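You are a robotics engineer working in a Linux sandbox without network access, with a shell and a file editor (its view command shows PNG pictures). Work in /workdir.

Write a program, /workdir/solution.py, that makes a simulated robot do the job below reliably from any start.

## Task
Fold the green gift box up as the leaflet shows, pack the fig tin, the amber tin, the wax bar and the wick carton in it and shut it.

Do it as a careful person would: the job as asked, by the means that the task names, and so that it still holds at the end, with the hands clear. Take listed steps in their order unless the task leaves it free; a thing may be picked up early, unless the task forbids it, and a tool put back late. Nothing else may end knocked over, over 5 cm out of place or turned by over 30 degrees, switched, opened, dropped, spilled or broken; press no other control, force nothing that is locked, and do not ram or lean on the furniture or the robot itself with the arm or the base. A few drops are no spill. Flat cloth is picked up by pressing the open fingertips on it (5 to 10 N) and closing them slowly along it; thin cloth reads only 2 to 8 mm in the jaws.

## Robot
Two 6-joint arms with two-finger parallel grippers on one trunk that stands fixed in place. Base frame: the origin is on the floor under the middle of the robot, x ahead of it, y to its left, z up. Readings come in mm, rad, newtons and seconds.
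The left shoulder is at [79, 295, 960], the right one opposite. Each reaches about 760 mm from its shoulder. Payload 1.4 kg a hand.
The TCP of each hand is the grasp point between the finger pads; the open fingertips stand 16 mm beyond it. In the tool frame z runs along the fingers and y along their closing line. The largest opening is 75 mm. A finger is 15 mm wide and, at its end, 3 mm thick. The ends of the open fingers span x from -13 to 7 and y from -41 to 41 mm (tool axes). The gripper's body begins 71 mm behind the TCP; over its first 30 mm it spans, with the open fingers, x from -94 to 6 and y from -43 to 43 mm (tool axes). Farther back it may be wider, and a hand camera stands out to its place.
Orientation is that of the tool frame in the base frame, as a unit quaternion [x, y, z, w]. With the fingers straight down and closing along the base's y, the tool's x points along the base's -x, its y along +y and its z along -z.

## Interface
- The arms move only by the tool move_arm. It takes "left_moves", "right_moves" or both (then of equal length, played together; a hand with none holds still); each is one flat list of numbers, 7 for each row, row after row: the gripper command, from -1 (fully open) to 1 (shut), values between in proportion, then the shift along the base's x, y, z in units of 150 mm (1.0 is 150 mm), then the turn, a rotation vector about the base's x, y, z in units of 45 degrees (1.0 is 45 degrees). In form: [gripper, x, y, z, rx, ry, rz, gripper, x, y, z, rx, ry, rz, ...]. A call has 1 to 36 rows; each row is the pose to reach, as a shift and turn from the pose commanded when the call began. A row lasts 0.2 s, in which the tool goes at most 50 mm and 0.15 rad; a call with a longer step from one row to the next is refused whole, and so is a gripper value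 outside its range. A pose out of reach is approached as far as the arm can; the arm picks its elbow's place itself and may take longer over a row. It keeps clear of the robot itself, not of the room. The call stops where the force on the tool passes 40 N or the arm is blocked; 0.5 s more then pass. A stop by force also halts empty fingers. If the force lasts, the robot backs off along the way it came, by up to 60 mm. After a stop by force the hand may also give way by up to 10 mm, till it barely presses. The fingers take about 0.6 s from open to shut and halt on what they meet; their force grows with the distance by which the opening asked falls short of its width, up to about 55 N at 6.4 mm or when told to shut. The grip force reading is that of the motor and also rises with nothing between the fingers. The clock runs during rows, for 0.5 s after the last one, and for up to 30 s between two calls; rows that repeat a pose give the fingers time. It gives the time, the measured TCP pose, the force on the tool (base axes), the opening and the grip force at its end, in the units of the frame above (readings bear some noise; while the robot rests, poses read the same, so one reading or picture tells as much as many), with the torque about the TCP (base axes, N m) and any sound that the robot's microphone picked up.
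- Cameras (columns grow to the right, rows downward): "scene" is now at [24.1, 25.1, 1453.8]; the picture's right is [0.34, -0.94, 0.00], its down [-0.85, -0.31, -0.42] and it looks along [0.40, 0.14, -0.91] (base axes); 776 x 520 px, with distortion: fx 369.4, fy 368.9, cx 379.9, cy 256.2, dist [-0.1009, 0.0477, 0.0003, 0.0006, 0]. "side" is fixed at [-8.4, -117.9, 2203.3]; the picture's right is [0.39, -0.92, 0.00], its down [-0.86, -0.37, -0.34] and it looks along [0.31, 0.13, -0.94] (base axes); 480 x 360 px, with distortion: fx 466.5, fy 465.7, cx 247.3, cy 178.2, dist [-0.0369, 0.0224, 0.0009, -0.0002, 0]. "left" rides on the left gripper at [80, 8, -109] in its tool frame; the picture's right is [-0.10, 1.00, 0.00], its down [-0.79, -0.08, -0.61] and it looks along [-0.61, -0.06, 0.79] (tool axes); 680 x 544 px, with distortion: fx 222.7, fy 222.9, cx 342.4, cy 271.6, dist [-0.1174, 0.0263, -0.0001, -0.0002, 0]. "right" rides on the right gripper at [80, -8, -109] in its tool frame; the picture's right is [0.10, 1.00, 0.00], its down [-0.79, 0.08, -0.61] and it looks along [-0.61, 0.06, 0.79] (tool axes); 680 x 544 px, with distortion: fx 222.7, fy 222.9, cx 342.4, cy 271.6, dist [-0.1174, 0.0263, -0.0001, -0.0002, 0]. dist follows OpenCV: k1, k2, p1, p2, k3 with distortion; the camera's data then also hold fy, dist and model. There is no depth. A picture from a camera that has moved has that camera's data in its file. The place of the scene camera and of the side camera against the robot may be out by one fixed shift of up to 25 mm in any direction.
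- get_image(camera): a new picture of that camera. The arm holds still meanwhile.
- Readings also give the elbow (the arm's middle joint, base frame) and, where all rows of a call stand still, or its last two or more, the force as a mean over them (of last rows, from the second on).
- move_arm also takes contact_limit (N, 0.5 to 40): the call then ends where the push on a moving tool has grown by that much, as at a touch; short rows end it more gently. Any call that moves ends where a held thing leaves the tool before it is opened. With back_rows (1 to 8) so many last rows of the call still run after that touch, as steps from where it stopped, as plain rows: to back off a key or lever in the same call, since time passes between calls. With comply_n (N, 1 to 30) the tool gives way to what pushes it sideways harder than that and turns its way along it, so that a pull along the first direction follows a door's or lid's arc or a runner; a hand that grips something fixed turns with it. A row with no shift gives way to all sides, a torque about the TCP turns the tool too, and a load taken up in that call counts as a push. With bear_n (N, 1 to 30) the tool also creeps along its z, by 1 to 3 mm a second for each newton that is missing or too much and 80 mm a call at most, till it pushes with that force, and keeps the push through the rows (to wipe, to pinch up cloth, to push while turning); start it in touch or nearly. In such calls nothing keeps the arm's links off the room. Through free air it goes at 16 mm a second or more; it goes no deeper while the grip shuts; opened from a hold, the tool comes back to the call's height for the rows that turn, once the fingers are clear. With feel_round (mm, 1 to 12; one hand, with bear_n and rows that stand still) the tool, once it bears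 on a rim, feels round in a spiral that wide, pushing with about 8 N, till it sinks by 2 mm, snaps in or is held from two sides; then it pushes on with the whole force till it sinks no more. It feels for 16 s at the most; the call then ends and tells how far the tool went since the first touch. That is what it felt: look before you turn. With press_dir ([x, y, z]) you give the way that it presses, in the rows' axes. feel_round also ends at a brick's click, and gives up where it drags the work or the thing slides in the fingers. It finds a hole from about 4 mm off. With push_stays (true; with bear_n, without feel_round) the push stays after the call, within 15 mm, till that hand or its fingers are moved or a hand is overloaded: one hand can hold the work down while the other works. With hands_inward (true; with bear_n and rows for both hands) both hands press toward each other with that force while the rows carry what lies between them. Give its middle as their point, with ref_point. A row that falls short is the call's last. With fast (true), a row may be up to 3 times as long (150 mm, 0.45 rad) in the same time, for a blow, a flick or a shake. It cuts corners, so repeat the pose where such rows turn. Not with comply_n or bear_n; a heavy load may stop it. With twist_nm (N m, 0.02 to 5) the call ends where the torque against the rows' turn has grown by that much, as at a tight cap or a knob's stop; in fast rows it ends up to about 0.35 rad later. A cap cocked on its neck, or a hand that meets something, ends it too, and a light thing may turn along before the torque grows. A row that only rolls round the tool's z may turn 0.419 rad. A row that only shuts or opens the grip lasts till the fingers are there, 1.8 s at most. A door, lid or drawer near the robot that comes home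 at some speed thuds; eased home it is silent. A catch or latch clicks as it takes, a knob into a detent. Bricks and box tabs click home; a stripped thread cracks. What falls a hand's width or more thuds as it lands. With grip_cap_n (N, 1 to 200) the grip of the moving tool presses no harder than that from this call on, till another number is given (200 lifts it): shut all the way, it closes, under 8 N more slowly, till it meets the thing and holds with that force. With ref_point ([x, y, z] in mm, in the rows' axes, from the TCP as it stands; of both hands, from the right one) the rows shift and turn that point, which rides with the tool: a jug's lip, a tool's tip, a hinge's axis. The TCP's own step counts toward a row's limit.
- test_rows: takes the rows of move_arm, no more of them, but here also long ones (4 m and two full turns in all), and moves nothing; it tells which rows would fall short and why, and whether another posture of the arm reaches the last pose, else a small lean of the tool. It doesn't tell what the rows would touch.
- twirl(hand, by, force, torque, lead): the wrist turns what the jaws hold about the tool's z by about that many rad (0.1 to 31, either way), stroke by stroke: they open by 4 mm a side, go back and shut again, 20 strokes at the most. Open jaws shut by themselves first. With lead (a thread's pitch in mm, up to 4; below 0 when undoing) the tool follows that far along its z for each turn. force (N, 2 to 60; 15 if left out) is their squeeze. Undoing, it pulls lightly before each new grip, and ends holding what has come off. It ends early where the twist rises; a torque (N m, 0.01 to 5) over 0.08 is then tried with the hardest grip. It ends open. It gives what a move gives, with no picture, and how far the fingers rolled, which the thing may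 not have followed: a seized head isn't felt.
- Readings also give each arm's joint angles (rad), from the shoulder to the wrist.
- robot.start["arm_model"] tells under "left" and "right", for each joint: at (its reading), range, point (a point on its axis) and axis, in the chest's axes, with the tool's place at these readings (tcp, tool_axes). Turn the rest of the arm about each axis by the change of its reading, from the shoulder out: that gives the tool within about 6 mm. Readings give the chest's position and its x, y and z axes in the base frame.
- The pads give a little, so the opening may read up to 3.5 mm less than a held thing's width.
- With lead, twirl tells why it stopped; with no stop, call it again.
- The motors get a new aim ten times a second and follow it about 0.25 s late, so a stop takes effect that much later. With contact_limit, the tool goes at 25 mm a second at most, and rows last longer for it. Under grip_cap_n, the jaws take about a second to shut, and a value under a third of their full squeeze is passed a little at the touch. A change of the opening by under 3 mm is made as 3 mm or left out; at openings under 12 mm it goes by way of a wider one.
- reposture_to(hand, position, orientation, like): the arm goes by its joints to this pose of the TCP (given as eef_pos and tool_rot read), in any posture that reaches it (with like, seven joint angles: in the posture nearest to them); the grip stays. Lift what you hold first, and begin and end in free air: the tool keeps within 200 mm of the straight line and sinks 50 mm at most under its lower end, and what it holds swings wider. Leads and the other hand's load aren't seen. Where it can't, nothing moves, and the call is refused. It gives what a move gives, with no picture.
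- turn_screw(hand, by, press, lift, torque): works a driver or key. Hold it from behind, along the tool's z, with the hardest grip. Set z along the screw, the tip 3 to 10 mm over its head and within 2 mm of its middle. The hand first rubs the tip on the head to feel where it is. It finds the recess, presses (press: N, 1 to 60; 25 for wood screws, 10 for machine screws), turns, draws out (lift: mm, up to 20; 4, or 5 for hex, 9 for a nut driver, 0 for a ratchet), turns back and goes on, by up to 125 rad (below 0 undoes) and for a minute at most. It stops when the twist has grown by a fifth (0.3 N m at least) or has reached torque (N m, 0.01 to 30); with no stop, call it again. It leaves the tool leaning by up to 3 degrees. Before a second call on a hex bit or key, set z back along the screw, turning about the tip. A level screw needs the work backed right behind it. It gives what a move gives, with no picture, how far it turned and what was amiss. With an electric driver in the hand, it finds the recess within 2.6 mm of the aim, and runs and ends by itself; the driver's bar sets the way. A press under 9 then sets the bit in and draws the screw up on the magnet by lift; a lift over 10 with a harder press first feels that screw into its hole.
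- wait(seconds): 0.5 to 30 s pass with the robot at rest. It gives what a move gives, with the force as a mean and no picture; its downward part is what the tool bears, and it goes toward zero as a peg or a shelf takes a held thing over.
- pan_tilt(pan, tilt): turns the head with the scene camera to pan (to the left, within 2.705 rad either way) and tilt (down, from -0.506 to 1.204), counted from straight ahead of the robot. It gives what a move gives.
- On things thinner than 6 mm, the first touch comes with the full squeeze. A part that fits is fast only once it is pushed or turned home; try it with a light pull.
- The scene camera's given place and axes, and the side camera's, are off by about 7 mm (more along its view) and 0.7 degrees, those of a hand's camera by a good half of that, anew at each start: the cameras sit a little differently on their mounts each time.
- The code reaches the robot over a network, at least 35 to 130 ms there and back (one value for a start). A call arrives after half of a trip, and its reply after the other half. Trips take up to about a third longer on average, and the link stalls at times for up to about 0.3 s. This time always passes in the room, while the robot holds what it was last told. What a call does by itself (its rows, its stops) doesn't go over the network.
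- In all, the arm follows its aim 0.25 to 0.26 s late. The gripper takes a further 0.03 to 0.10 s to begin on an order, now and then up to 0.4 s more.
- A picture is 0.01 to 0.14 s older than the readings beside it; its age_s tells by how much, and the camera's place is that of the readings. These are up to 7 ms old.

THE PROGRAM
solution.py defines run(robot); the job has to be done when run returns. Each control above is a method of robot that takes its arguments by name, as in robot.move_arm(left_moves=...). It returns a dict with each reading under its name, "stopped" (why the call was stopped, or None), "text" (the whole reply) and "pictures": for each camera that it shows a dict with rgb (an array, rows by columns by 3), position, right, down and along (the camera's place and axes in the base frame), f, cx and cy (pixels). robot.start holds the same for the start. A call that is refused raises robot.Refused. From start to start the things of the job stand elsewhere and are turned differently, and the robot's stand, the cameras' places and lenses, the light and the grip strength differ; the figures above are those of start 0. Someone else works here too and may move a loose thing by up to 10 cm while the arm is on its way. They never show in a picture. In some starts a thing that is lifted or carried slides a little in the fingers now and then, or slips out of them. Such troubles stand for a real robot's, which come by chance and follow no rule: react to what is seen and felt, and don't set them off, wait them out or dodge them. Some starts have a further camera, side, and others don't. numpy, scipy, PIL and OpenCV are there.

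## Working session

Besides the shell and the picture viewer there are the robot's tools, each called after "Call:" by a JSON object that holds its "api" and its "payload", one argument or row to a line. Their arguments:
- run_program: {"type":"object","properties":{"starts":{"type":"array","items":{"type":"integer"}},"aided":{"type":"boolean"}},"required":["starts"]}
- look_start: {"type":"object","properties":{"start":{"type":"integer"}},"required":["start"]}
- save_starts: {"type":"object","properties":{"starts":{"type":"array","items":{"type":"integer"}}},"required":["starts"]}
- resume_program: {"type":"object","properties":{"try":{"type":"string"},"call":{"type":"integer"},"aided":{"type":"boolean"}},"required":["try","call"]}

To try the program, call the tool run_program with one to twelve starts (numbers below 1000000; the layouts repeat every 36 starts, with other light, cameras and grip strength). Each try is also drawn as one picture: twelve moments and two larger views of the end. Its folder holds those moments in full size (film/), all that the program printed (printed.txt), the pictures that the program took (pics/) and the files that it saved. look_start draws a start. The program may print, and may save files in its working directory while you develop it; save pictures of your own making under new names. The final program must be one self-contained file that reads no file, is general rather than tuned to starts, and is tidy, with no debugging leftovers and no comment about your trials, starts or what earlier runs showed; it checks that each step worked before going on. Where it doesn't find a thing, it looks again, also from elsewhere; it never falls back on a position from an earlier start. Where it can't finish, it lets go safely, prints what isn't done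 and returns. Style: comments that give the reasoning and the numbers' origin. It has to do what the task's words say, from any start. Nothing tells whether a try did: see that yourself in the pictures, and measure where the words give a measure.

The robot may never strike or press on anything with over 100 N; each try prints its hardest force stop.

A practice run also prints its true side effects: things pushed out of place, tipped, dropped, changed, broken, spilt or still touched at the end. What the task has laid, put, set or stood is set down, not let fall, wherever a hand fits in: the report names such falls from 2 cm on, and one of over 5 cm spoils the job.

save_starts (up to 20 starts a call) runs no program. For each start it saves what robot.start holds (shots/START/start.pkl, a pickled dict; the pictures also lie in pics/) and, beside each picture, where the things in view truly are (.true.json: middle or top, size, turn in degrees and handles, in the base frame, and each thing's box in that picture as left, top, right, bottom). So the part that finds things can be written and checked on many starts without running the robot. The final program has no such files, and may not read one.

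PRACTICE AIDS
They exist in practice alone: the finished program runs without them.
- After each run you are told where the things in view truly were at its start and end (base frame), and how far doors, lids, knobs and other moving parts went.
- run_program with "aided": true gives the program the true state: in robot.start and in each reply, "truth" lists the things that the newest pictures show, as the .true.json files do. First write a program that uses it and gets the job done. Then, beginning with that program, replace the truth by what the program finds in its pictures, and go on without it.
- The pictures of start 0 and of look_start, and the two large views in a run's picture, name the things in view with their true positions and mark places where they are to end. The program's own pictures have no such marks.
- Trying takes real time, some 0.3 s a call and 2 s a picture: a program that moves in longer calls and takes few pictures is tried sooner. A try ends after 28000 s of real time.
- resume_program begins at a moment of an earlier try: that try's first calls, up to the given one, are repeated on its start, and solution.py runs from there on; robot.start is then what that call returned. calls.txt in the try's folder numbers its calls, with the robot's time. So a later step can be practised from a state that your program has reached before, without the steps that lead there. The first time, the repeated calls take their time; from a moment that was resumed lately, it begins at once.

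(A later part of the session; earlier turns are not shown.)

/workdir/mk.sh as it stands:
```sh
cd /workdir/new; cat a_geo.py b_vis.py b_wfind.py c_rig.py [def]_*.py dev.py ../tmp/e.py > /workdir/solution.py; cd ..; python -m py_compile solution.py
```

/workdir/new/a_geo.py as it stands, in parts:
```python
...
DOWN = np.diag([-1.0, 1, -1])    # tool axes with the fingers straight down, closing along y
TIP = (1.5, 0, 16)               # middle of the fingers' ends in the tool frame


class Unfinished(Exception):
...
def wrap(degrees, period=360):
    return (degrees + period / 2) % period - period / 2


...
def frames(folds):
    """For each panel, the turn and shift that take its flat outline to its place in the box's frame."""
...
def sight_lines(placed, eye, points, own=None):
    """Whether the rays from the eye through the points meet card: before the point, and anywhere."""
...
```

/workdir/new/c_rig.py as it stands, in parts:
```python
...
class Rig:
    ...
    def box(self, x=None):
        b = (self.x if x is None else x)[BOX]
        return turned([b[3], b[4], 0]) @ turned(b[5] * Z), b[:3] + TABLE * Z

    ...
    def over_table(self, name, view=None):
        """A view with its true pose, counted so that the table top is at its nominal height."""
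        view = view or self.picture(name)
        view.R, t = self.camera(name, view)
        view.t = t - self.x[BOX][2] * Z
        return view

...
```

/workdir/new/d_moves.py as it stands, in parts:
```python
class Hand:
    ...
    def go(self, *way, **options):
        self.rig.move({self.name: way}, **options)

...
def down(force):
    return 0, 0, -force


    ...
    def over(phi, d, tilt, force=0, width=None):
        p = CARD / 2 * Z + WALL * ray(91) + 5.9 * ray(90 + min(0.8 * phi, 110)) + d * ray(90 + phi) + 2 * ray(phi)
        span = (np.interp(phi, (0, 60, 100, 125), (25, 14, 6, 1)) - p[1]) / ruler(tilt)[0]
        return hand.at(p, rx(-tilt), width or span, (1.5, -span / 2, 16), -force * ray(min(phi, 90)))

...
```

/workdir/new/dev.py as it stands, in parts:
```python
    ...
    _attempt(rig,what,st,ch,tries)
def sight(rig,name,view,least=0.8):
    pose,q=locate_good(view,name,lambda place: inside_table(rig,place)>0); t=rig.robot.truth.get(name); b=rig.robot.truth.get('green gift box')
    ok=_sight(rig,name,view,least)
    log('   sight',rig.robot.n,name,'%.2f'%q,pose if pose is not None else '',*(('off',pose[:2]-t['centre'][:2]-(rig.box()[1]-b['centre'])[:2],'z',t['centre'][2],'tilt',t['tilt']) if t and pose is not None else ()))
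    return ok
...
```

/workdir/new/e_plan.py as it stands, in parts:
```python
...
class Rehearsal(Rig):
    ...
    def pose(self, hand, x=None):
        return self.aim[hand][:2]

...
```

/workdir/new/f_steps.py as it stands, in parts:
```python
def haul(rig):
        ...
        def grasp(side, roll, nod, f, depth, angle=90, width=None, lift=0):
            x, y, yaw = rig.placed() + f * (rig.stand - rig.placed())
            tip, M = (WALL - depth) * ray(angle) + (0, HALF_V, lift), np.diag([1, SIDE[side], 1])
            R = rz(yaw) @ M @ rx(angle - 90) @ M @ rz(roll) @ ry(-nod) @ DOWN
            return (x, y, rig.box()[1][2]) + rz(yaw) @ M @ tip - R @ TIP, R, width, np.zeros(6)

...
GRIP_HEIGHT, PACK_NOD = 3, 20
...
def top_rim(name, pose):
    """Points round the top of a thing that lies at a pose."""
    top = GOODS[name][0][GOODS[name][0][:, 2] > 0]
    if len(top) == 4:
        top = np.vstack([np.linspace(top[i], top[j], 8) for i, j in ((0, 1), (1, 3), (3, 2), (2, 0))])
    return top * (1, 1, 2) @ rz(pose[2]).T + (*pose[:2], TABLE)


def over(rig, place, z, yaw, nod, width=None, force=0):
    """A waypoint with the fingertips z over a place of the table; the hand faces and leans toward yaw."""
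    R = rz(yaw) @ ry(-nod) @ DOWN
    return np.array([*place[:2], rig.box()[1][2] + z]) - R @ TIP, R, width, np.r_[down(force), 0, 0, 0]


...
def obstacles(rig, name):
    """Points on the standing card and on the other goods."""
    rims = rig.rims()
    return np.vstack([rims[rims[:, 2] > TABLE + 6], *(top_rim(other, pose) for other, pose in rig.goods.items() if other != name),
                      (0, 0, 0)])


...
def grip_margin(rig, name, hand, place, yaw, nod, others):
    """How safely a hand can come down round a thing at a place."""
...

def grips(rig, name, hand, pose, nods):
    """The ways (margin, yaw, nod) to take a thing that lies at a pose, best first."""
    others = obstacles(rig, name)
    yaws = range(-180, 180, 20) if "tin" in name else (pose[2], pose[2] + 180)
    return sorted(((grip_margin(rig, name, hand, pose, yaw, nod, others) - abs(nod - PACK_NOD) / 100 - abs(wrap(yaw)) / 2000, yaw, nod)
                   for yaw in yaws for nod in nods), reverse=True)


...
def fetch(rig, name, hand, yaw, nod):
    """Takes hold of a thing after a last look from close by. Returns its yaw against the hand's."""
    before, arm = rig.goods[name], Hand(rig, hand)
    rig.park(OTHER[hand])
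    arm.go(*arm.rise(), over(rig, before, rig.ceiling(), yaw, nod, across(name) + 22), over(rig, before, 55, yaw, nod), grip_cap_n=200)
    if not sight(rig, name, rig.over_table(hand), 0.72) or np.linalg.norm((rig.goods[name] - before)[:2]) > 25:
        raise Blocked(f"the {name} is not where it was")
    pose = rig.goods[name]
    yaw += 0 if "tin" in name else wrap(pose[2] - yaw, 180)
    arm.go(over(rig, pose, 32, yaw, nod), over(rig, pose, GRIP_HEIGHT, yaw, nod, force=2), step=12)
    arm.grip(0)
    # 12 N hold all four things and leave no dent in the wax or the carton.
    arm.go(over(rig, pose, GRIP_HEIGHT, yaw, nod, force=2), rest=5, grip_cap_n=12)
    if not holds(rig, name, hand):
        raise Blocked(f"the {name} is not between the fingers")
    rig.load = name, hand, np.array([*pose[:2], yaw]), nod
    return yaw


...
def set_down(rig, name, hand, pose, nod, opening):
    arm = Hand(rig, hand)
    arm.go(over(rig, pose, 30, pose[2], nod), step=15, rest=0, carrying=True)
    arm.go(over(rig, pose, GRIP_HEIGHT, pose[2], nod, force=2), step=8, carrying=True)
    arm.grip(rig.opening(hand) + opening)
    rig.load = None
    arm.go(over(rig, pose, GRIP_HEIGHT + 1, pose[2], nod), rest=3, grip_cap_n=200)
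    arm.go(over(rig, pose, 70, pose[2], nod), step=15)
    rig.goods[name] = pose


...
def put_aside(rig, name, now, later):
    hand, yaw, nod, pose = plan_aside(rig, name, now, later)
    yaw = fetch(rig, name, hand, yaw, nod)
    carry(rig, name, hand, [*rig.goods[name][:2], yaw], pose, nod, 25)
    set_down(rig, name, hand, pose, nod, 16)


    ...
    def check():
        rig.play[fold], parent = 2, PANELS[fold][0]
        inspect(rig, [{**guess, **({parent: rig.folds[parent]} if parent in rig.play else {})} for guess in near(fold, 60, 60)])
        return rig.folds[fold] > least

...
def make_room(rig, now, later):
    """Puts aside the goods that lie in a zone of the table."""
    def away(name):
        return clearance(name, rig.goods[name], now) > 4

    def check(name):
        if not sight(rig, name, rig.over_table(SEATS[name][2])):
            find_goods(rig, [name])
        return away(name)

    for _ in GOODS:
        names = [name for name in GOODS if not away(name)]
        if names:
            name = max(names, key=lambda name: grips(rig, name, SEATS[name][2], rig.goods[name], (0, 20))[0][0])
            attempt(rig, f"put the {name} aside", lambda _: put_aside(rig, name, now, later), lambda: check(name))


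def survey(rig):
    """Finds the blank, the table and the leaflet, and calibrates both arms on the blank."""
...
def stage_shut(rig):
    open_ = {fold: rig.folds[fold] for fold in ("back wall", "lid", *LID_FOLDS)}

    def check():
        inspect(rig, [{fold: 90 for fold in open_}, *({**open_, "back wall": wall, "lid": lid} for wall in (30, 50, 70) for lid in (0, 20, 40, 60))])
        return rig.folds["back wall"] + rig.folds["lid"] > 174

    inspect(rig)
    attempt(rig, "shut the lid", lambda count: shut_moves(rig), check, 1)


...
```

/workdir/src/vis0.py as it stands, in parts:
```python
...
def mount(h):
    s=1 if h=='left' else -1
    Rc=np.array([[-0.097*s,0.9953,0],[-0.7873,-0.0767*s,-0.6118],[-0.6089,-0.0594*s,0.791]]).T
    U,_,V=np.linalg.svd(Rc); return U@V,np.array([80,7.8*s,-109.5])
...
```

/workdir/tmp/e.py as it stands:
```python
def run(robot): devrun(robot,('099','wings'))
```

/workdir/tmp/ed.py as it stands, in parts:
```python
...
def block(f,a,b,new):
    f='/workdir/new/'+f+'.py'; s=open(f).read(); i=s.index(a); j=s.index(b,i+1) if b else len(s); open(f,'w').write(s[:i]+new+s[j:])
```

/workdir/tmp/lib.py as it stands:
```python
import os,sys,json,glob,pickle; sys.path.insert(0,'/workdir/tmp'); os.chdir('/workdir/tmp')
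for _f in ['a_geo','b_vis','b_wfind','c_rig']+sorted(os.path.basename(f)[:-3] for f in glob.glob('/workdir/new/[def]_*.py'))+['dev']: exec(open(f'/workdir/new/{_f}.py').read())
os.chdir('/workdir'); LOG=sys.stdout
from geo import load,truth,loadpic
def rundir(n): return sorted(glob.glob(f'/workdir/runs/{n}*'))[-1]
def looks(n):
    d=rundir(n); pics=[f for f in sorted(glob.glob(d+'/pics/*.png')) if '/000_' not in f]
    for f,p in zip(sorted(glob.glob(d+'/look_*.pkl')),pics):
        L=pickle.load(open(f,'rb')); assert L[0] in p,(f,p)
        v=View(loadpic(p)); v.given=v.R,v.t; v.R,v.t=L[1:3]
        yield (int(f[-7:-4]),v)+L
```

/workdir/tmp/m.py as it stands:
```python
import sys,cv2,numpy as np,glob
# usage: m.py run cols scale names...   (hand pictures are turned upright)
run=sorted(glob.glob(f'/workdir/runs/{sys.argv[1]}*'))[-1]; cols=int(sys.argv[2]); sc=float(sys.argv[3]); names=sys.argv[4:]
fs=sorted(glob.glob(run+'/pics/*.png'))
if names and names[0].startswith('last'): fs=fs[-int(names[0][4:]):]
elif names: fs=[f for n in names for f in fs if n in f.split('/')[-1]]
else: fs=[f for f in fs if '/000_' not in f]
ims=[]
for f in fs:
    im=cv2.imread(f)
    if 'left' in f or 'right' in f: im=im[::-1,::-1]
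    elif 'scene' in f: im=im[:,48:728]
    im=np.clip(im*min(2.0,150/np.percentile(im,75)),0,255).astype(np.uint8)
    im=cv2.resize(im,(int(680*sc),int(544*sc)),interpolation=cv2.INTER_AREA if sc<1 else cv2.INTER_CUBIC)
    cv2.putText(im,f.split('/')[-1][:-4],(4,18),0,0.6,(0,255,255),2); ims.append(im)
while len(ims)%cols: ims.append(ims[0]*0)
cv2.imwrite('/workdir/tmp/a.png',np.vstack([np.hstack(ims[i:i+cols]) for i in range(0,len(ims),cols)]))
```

View /workdir/tmp/a.png

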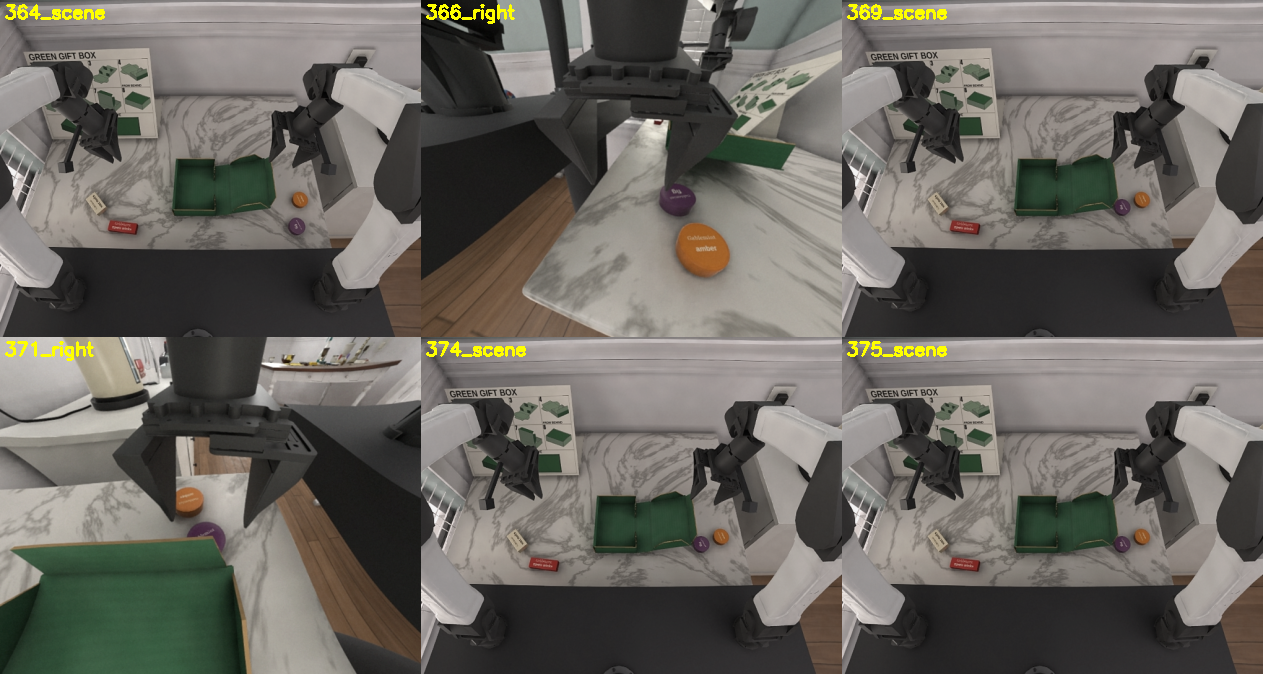

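```bash
cd /workdir; cat > tmp/p1.py <<'E'
import sys; sys.path.insert(0,'tmp'); from ed import *
block('f_steps','def grips(rig','def sight(','''def hidden(rig, name, hand, pose, yaw, nod):
    """The share of a thing that the card hides from the camera of a hand that stands over it."""
    (p, R, *_), (B, origin) = over(rig, pose, 55, yaw, nod), rig.box()
    return sight_lines(frames(rig.folds), (p + R @ rig.mount[hand][1] - origin) @ B, (top_rim(name, pose) - origin) @ B)[0].mean()


def grips(rig, name, hand, pose, nods):
    """The ways (margin, yaw, nod) to take a thing that lies at a pose, best first."""
    others, ways = obstacles(rig, name), []
    for yaw, nod in product(range(-180, 180, 20) if "tin" in name else (pose[2], pose[2] + 180), nods):
        value = grip_margin(rig, name, hand, pose, yaw, nod, others)
        if value > 0 and hidden(rig, name, hand, pose, yaw, nod) > 0.15:
            value = 0.05 + value / 100
        ways.append((value * (1 - abs(nod - PACK_NOD) / 150 - abs(wrap(yaw)) / 3000), yaw, nod))
    return sorted(ways, reverse=True)


''')
sub('f_steps','''    if not sight(rig, name, rig.over_table(hand), 0.72) or np.linalg.norm((rig.goods[name] - before)[:2]) > 25:
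''','''    seen = sight(rig, name, rig.over_table(hand), 0.72) or hidden(rig, name, hand, before, yaw, nod) > 0.15
    if not seen or np.linalg.norm((rig.goods[name] - before)[:2]) > 25:
''')
sub('f_steps','''over(rig, pose, GRIP_HEIGHT, yaw, nod, force=2), step=12)''','''over(rig, pose, 12, yaw, nod), step=10, rest=0)
    arm.go(over(rig, pose, GRIP_HEIGHT, yaw, nod), step=2.5)''')
sub('f_steps','''arm.go(over(rig, pose, GRIP_HEIGHT, yaw, nod, force=2), rest=5''','''arm.go(over(rig, pose, GRIP_HEIGHT, yaw, nod), rest=5''')
sub('f_steps','''    arm.go(over(rig, pose, 30, pose[2], nod), step=15, rest=0, carrying=True)
    arm.go(over(rig, pose, GRIP_HEIGHT, pose[2], nod, force=2), step=8''','''    arm.go(over(rig, pose, 30, pose[2], nod), over(rig, pose, 14, pose[2], nod), step=12, rest=0, carrying=True)
    arm.go(over(rig, pose, GRIP_HEIGHT, pose[2], nod), step=2.5''')
sub('f_steps','''def over(rig, place, z, yaw, nod, width=None, force=0):''','''def over(rig, place, z, yaw, nod, width=None):''')
sub('f_steps','''np.r_[down(force), 0, 0, 0]''','''np.zeros(6)''')
sub('f_steps','''lambda: check(name))


def stage_shut''','''lambda: check(name), 8)


def stage_shut''')
sub('f_steps','''put_aside(rig, name, now, later), lambda: check(name))''','''put_aside(rig, name, now, later), lambda: check(name), 6)''')
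E
python tmp/p1.py; sh mk.sh
```

```text
(no output)
```

Call:
{"api": "resume_program", "payload": {
  "try": "099_start13",
  "call": 297,
  "aided": true
}}

```text
start 13: the program ran to its end; ended at 737 s after 106 calls; force stops 0; side effects: none; picture: runs/102_start13/film.png
truly, at the start (base frame, mm): green gift box middle [398.0, -27.0, 741.0], turned -88.0 degrees; fig tin middle [269.0, -210.0, 749.0], turned -6.0 degrees; green gift box inside top [400.0, -27.0, 742.0], turned -88.0 degrees; amber tin middle [400.0, -235.0, 749.0], turned 120.0 degrees; wax bar middle [327.0, 194.0, 749.0], turned -88.0 degrees; wick carton middle [246.0, 240.0, 749.0], turned -96.0 degrees; green gift box right side middle [403.0, -138.0, 741.0], turned to -0.0 degrees (shut 90.0, open 0.0); green gift box right front ear middle [311.0, -141.0, 741.0], turned to -0.0 degrees (shut 90.0, open 0.0); green gift box left side middle [394.0, 83.0, 741.0], turned to -0.0 degrees (shut 90.0, open 0.0); green gift box left front ear middle [302.0, 80.0, 741.0], turned to -0.0 degrees (shut 90.0, open 0.0); green gift box right back ear middle [492.0, -134.0, 741.0], turned to 0.0 degrees (shut 90.0, open 0.0); green gift box front wall middle [308.0, -31.0, 741.0], turned to -0.0 degrees (shut 90.0, open 0.0); green gift box left back ear middle [483.0, 87.0, 741.0], turned to 0.0 degrees (shut 90.0, open 0.0); green gift box wall top middle [281.0, -32.0, 741.0], turned to -0.0 degrees (shut 90.0, open 0.0); green gift box inner wall middle [254.0, -33.0, 741.0], turned to -0.0 degrees (shut 90.0, open 0.0); green gift box back wall middle [488.0, -24.0, 741.0], turned to -0.0 degrees (shut 90.0, open 0.0)
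truly, at the end (base frame, mm): green gift box middle [371.0, 19.0, 741.0], turned -179.0 degrees; fig tin middle [328.0, 46.0, 752.0], turned -165.0 degrees; green gift box inside top [371.0, 17.0, 742.0], turned -179.0 degrees; amber tin middle [330.0, -10.0, 752.0], turned 100.0 degrees; wax bar middle [420.0, 21.0, 751.0], turned -89.0 degrees; wick carton middle [378.0, 19.0, 751.0], turned -89.0 degrees; green gift box wall top middle [370.0, 82.0, 790.0], turned to 88.6 degrees (shut 90.0, open 0.0); green gift box front wall middle [370.0, 85.0, 766.0], turned to 89.4 degrees (shut 90.0, open 0.0); green gift box inner wall middle [370.0, 79.0, 766.0], turned to 90.5 degrees (shut 90.0, open 0.0); green gift box lid flap middle [370.0, 75.0, 767.0], turned to 86.3 degrees (shut 90.0, open 0.0); green gift box right front ear middle [313.0, 81.0, 766.0], turned to 89.6 degrees (shut 90.0, open 0.0); green gift box back wall middle [373.0, -48.0, 766.0], turned to 87.5 degrees (shut 90.0, open 0.0); green gift box right back ear middle [313.0, -45.0, 766.0], turned to 89.4 degrees (shut 90.0, open 0.0); green gift box left back ear middle [433.0, -43.0, 766.0], turned to 89.4 degrees (shut 90.0, open 0.0); green gift box lid middle [372.0, 13.0, 789.0], turned to 93.5 degrees (shut 90.0, open 0.0); green gift box left lid wing middle [452.0, 17.0, 770.0], turned to 95.5 degrees (shut 90.0, open 0.0)
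truly, parts that move: green gift box right side turns from 90 (shut) to 0 (open) degrees: -0 at the start, -0 to 91.5 on the way, 89.5 at the end; green gift box right front ear turns from 90 (shut) to 0 (open) degrees: -0 at the start, -0 to 89.6 on the way, 89.6 at the end; green gift box left side turns from 90 (shut) to 0 (open) degrees: -0 at the start, -0 to 89.5 on the way, 89.5 at the end; green gift box left front ear turns from 90 (shut) to 0 (open) degrees: -0 at the start, -0 to 89.6 on the way, 89.6 at the end; green gift box right back ear turns from 90 (shut) to 0 (open) degrees: 0 at the start, 0 to 92.3 on the way, 89.4 at the end; green gift box front wall turns from 90 (shut) to 0 (open) degrees: -0 at the start, -0 to 89.5 on the way, 89.4 at the end; green gift box left back ear turns from 90 (shut) to 0 (open) degrees: 0 at the start, 0 to 91.2 on the way, 89.4 at the end; green gift box wall top turns from 90 (shut) to 0 (open) degrees: -0 at the start, -0 to 89.6 on the way, 88.6 at the end
pack the amber tin: the amber tin is not where it was
```

```bash
cd /workdir; grep -A3 -E "overhang" runs/102_start13/log.txt | grep -v look | cut -c1-100; grep SAVED runs/102_start13/log.txt; ./T 102 "TRY shut" "FINAL" 36 150
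```

```text
   overhang None 0.00
 . 316  r [-26 -40 14] is [-25 -43 11] F [-1 0 1] w48.5 g10  
 . 317  r [-26 -40 3] is [-25 -43 5] F [2 -2 4] w48.5 g10  
 . 318  r [-26 -40 4] is [-26 -44 7] F [2 -2 1] w54.5 g0  rs=89
--
   overhang [3 1 41] 0.87
 . 333  r [34 -40 14] is [36 -44 11] F [-2 1 0] w48.1 g15  
 . 334  r [34 -40 3] is [35 -43 8] F [1 -3 7] w48.1 g15  
 . 335  r [34 -40 4] is [35 -44 4] F [-0 -1 2] w54.1 g0  
--
   overhang [2 1 1] 0.96
 . 346  l [1 48 14] is [1 47 14] F [-1 1 0] w35.5 g16  
 . 347  l [1 48 3] is [1 47 3] F [0 1 2] w35.5 g16  
 . 348  l [1 48 4] is [-0 46 4] F [1 1 2] w41.4 g0  bw=16 BOX[373 18 741 -91 0]
--
   overhang [4 1 180] 0.96
 . 358  l [-1 7 14] is [-2 6 12] F [3 2 1] w29.3 g14  
 . 359  l [-1 7 3] is [-3 5 3] F [-0 -1 3] w29.3 g14  
 . 360  l [-1 7 4] is [-3 5 4] F [-1 -1 1] w35.1 g0  
SAVED pack at call 362
SAVED shut at call 402
380  l [-68 -0 36] is [-66 -1 35] F [-1 1 2]  
381  r [82 -6 87] is [80 -9 86] F [0 -0 2] w65.5 g0  bw=89 l=17
382  r [62 -6 80] is [64 -9 76] F [4 -3 3] w65.5 g0  bw=91 l=31
383  r [48 -6 69] is [50 -10 65] F [4 -3 2] w65.5 g0  l=50
384  r [41 -6 60] is [43 -9 56] F [3 -3 3] w65.5 g0  l=62
385  l [-80 0 119] is [-81 1 118] F [-0 3 -2]  
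   look 386 l  235/252 [-0 -0 -1] box [357 19] -88 off [-15 0 -2] 0.7 f=64(54) bw=88(91) l=64(62) OFF
387  l [-72 0 91] is [-71 -0 92] F [-1 1 2]  
387  r [42 -6 60] is [43 -9 56] F [0 2 3] w65.7 g0  
388  l [-67 0 83] is [-65 0 84] F [-2 0 2]  f=71
388  r [42 -6 60] is [42 -10 56] F [3 -1 2] w65.5 g0  
389  l [-59 0 77] is [-56 -0 77] F [-3 1 2]  f=92
389  r [42 -6 60] is [40 -9 57] F [3 -2 1] w65.7 g0  
390  l [-48 -0 74] is [-46 -1 74] F [-4 -1 2]  f=112
390  r [42 -6 60] is [41 -9 57] F [4 -1 1] w65.7 g0  
391  l [-50 0 68] is [-48 -0 67] F [-2 -0 2]  l=69
391  r [40 -6 58] is [40 -9 54] F [3 -3 2] w65.5 g0  
392  l [-51 -0 61] is [-49 -1 60] F [-2 0 1]  l=72
392  r [38 -6 56] is [39 -9 52] F [4 -2 2] w65.5 g0  
393  l [-52 -0 59] is [-50 -2 57] F [-2 1 1]  f=114 l=75
393  r [37 -6 53] is [39 -10 51] F [5 -3 3] w65.5 g0  
394  l [-53 0 59] is [-54 -3 54] F [-2 -3 1]  f=106 l=80
394  r [36 -6 51] is [38 -9 50] F [5 -3 3] w65.5 g0  
395  l [-100 0 90] is [-100 1 87] F [2 0 -1]  bw=87 f=91 l=88 lbe=89 rbe=90
395  r [36 -6 51] is [41 -10 45] F [0 -2 2] w65.7 g0  
396  r [35 -6 48] is [37 -9 43] F [3 -3 2] w65.5 g0  bw=90 l=91
397  r [34 -6 44] is [38 -10 43] F [5 -3 5] w65.5 g0  f=88 l=92
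398  r [34 -6 44] is [38 -10 43] F [4 -1 10] w65.5 g0  
399  r [44 -6 69] is [44 -9 64] F [-1 -0 -1] w65.5 g0  bw=88 f=86
400  r [244 -6 117] is [245 -9 112] F [-0 -1 0] w65.5 g0  
401  l [-205 8 117] is [-206 7 116] F [1 -3 -2]  
   look 402 s  266/301  box [359 19] -89 off [-12 0 -2] 0.3 f=90(86) bw=86(88) l=93(94) lw=90(96) rw=90(95) OFF
  => shut the lid True | rs=90 rfe=90 ls=90 lfe=90 rbe=89 fw=89 lbe=89 wt=89 iw=90 bw=88 rw=95 lw=96 l=94 f=86
SAVED shut at call 402
END OK
FINAL rs=90 rfe=90 ls=90 lfe=90 rbe=89 fw=89 lbe=89 wt=89 iw=90 bw=88 rw=95 lw=96 l=94 f=86 [-28 -43 11] [28 -41 11] [-1 49 10] [0 7 10] calls 403 278
```

```bash
cd /workdir; python tmp/m.py 102 2 0.8 last2; sed -i 's/shut_moves(rig), check, 1)/shut_moves(rig), check, 3)/' new/f_steps.py; echo "def run(robot): devrun(robot)" > tmp/e.py; sh mk.sh; cat tmp/t10.py; time python tmp/t10.py 0 1 2 3 4 5
```

```text
exec(open('/workdir/tmp/lib.py').read())
import time
LAY=pickle.load(open('tmp/layouts.pkl','rb'))
def fake(i):
    box,lf,tb,goods=LAY[i]; r=Rehearsal((*box[:2],wrap(box[2]+90)-90),{},lambda r:0)
    if not(200<lf[0]-tb[0]<450 and 480<lf[1]-tb[1]<620):
        if tb[1]<-600 or lf[1]-tb[1]<700 and lf[1]-tb[1]>620: tb=np.array([tb[0],lf[1]-550])
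        else: lf=np.array([tb[0]+360,tb[1]+550,0])
    r.table,r.leaflet,r.goods,r.margins=tb,lf,{k:np.array(v) for k,v in goods.items()},{}; return r
for i in map(int,sys.argv[1:]):
    r=fake(i); t0=time.time(); first,stands,zones=plan(r); t1=time.time()
    print(i,r.table,first[0][0],*(w[0][0]+'%s'%np.array(w[1:]) for w in first[1:]),*('%.1f'%r.margins[n] for n in r.margins),'%.0fs'%(t1-t0),end=' ')
    for st in list(zones):
        now=zones.pop(st); later=np.vstack([now,*zones.values()])
        for n in GOODS:
            if clearance(n,r.goods[n],now)<4:
                try: h,yaw,nod,pose=plan_aside(r,n,now,later); r.goods[n]=pose; print('|'+st[:2],n[:2],nod,pose[:2],'%.0f/%.0f'%(clearance(n,pose,now),clearance(n,pose,later)),end='')
                except Unfinished as e: print('|FAIL',st,n,end='')
        r.place(stands[st])
    print(' %.0fs'%(time.time()-t1),flush=True)
0 [264 -324] r l[0 0] r[0 0 0] 1.0 1.0 0.5 1.0 1.0 1.0 0.8 9s Traceback (most recent call last):
  File "/workdir/tmp/t10.py", line 17, in <module>
    try: h,yaw,nod,pose=plan_aside(r,n,now,later); r.goods[n]=pose; print('|'+st[:2],n[:2],nod,pose[:2],'%.0f/%.0f'%(clearance(n,pose,now),clearance(n,pose,later)),end='')
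                        ~~~~~~~~~~^^^^^^^^^^^^^^^
  File "<string>", line 209, in plan_aside
  File "<string>", line 112, in grips
  File "<string>", line 104, in hidden
AttributeError: 'Rehearsal' object has no attribute 'mount'

real	0m9.901s
user	0m9.728s
sys	0m0.115s
```

View /workdir/tmp/a.png

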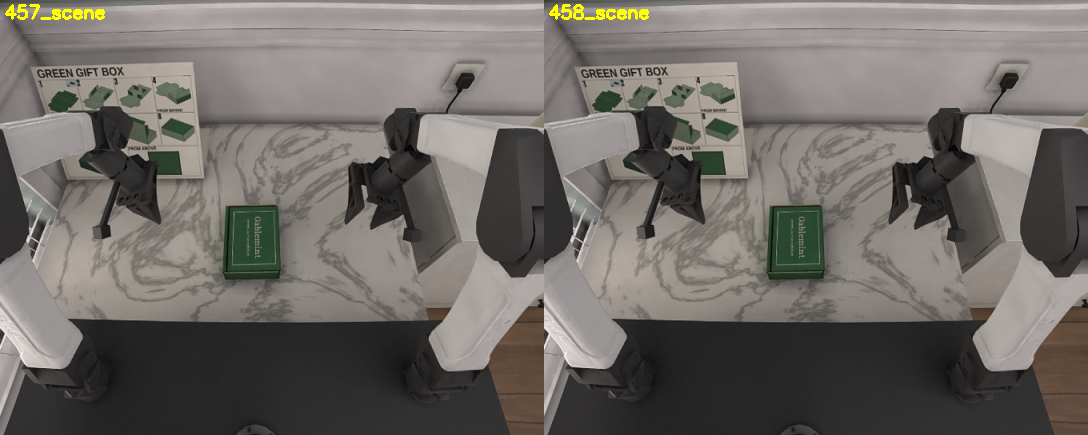

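```bash
cd /workdir; cat > tmp/p1.py <<'E'
import sys; sys.path.insert(0,'tmp'); from ed import *
sub('f_steps','R @ rig.mount[hand][1] - origin','R @ EYE - origin')
sub('a_geo','''TIP = (1.5, 0, 16)               # middle of the fingers' ends in the tool frame
''','''TIP = (1.5, 0, 16)               # middle of the fingers' ends in the tool frame
EYE = (80, 0, -109)              # about where a hand's camera is
''')
E
python tmp/p1.py; sh mk.sh
```

```text
(no output)
```

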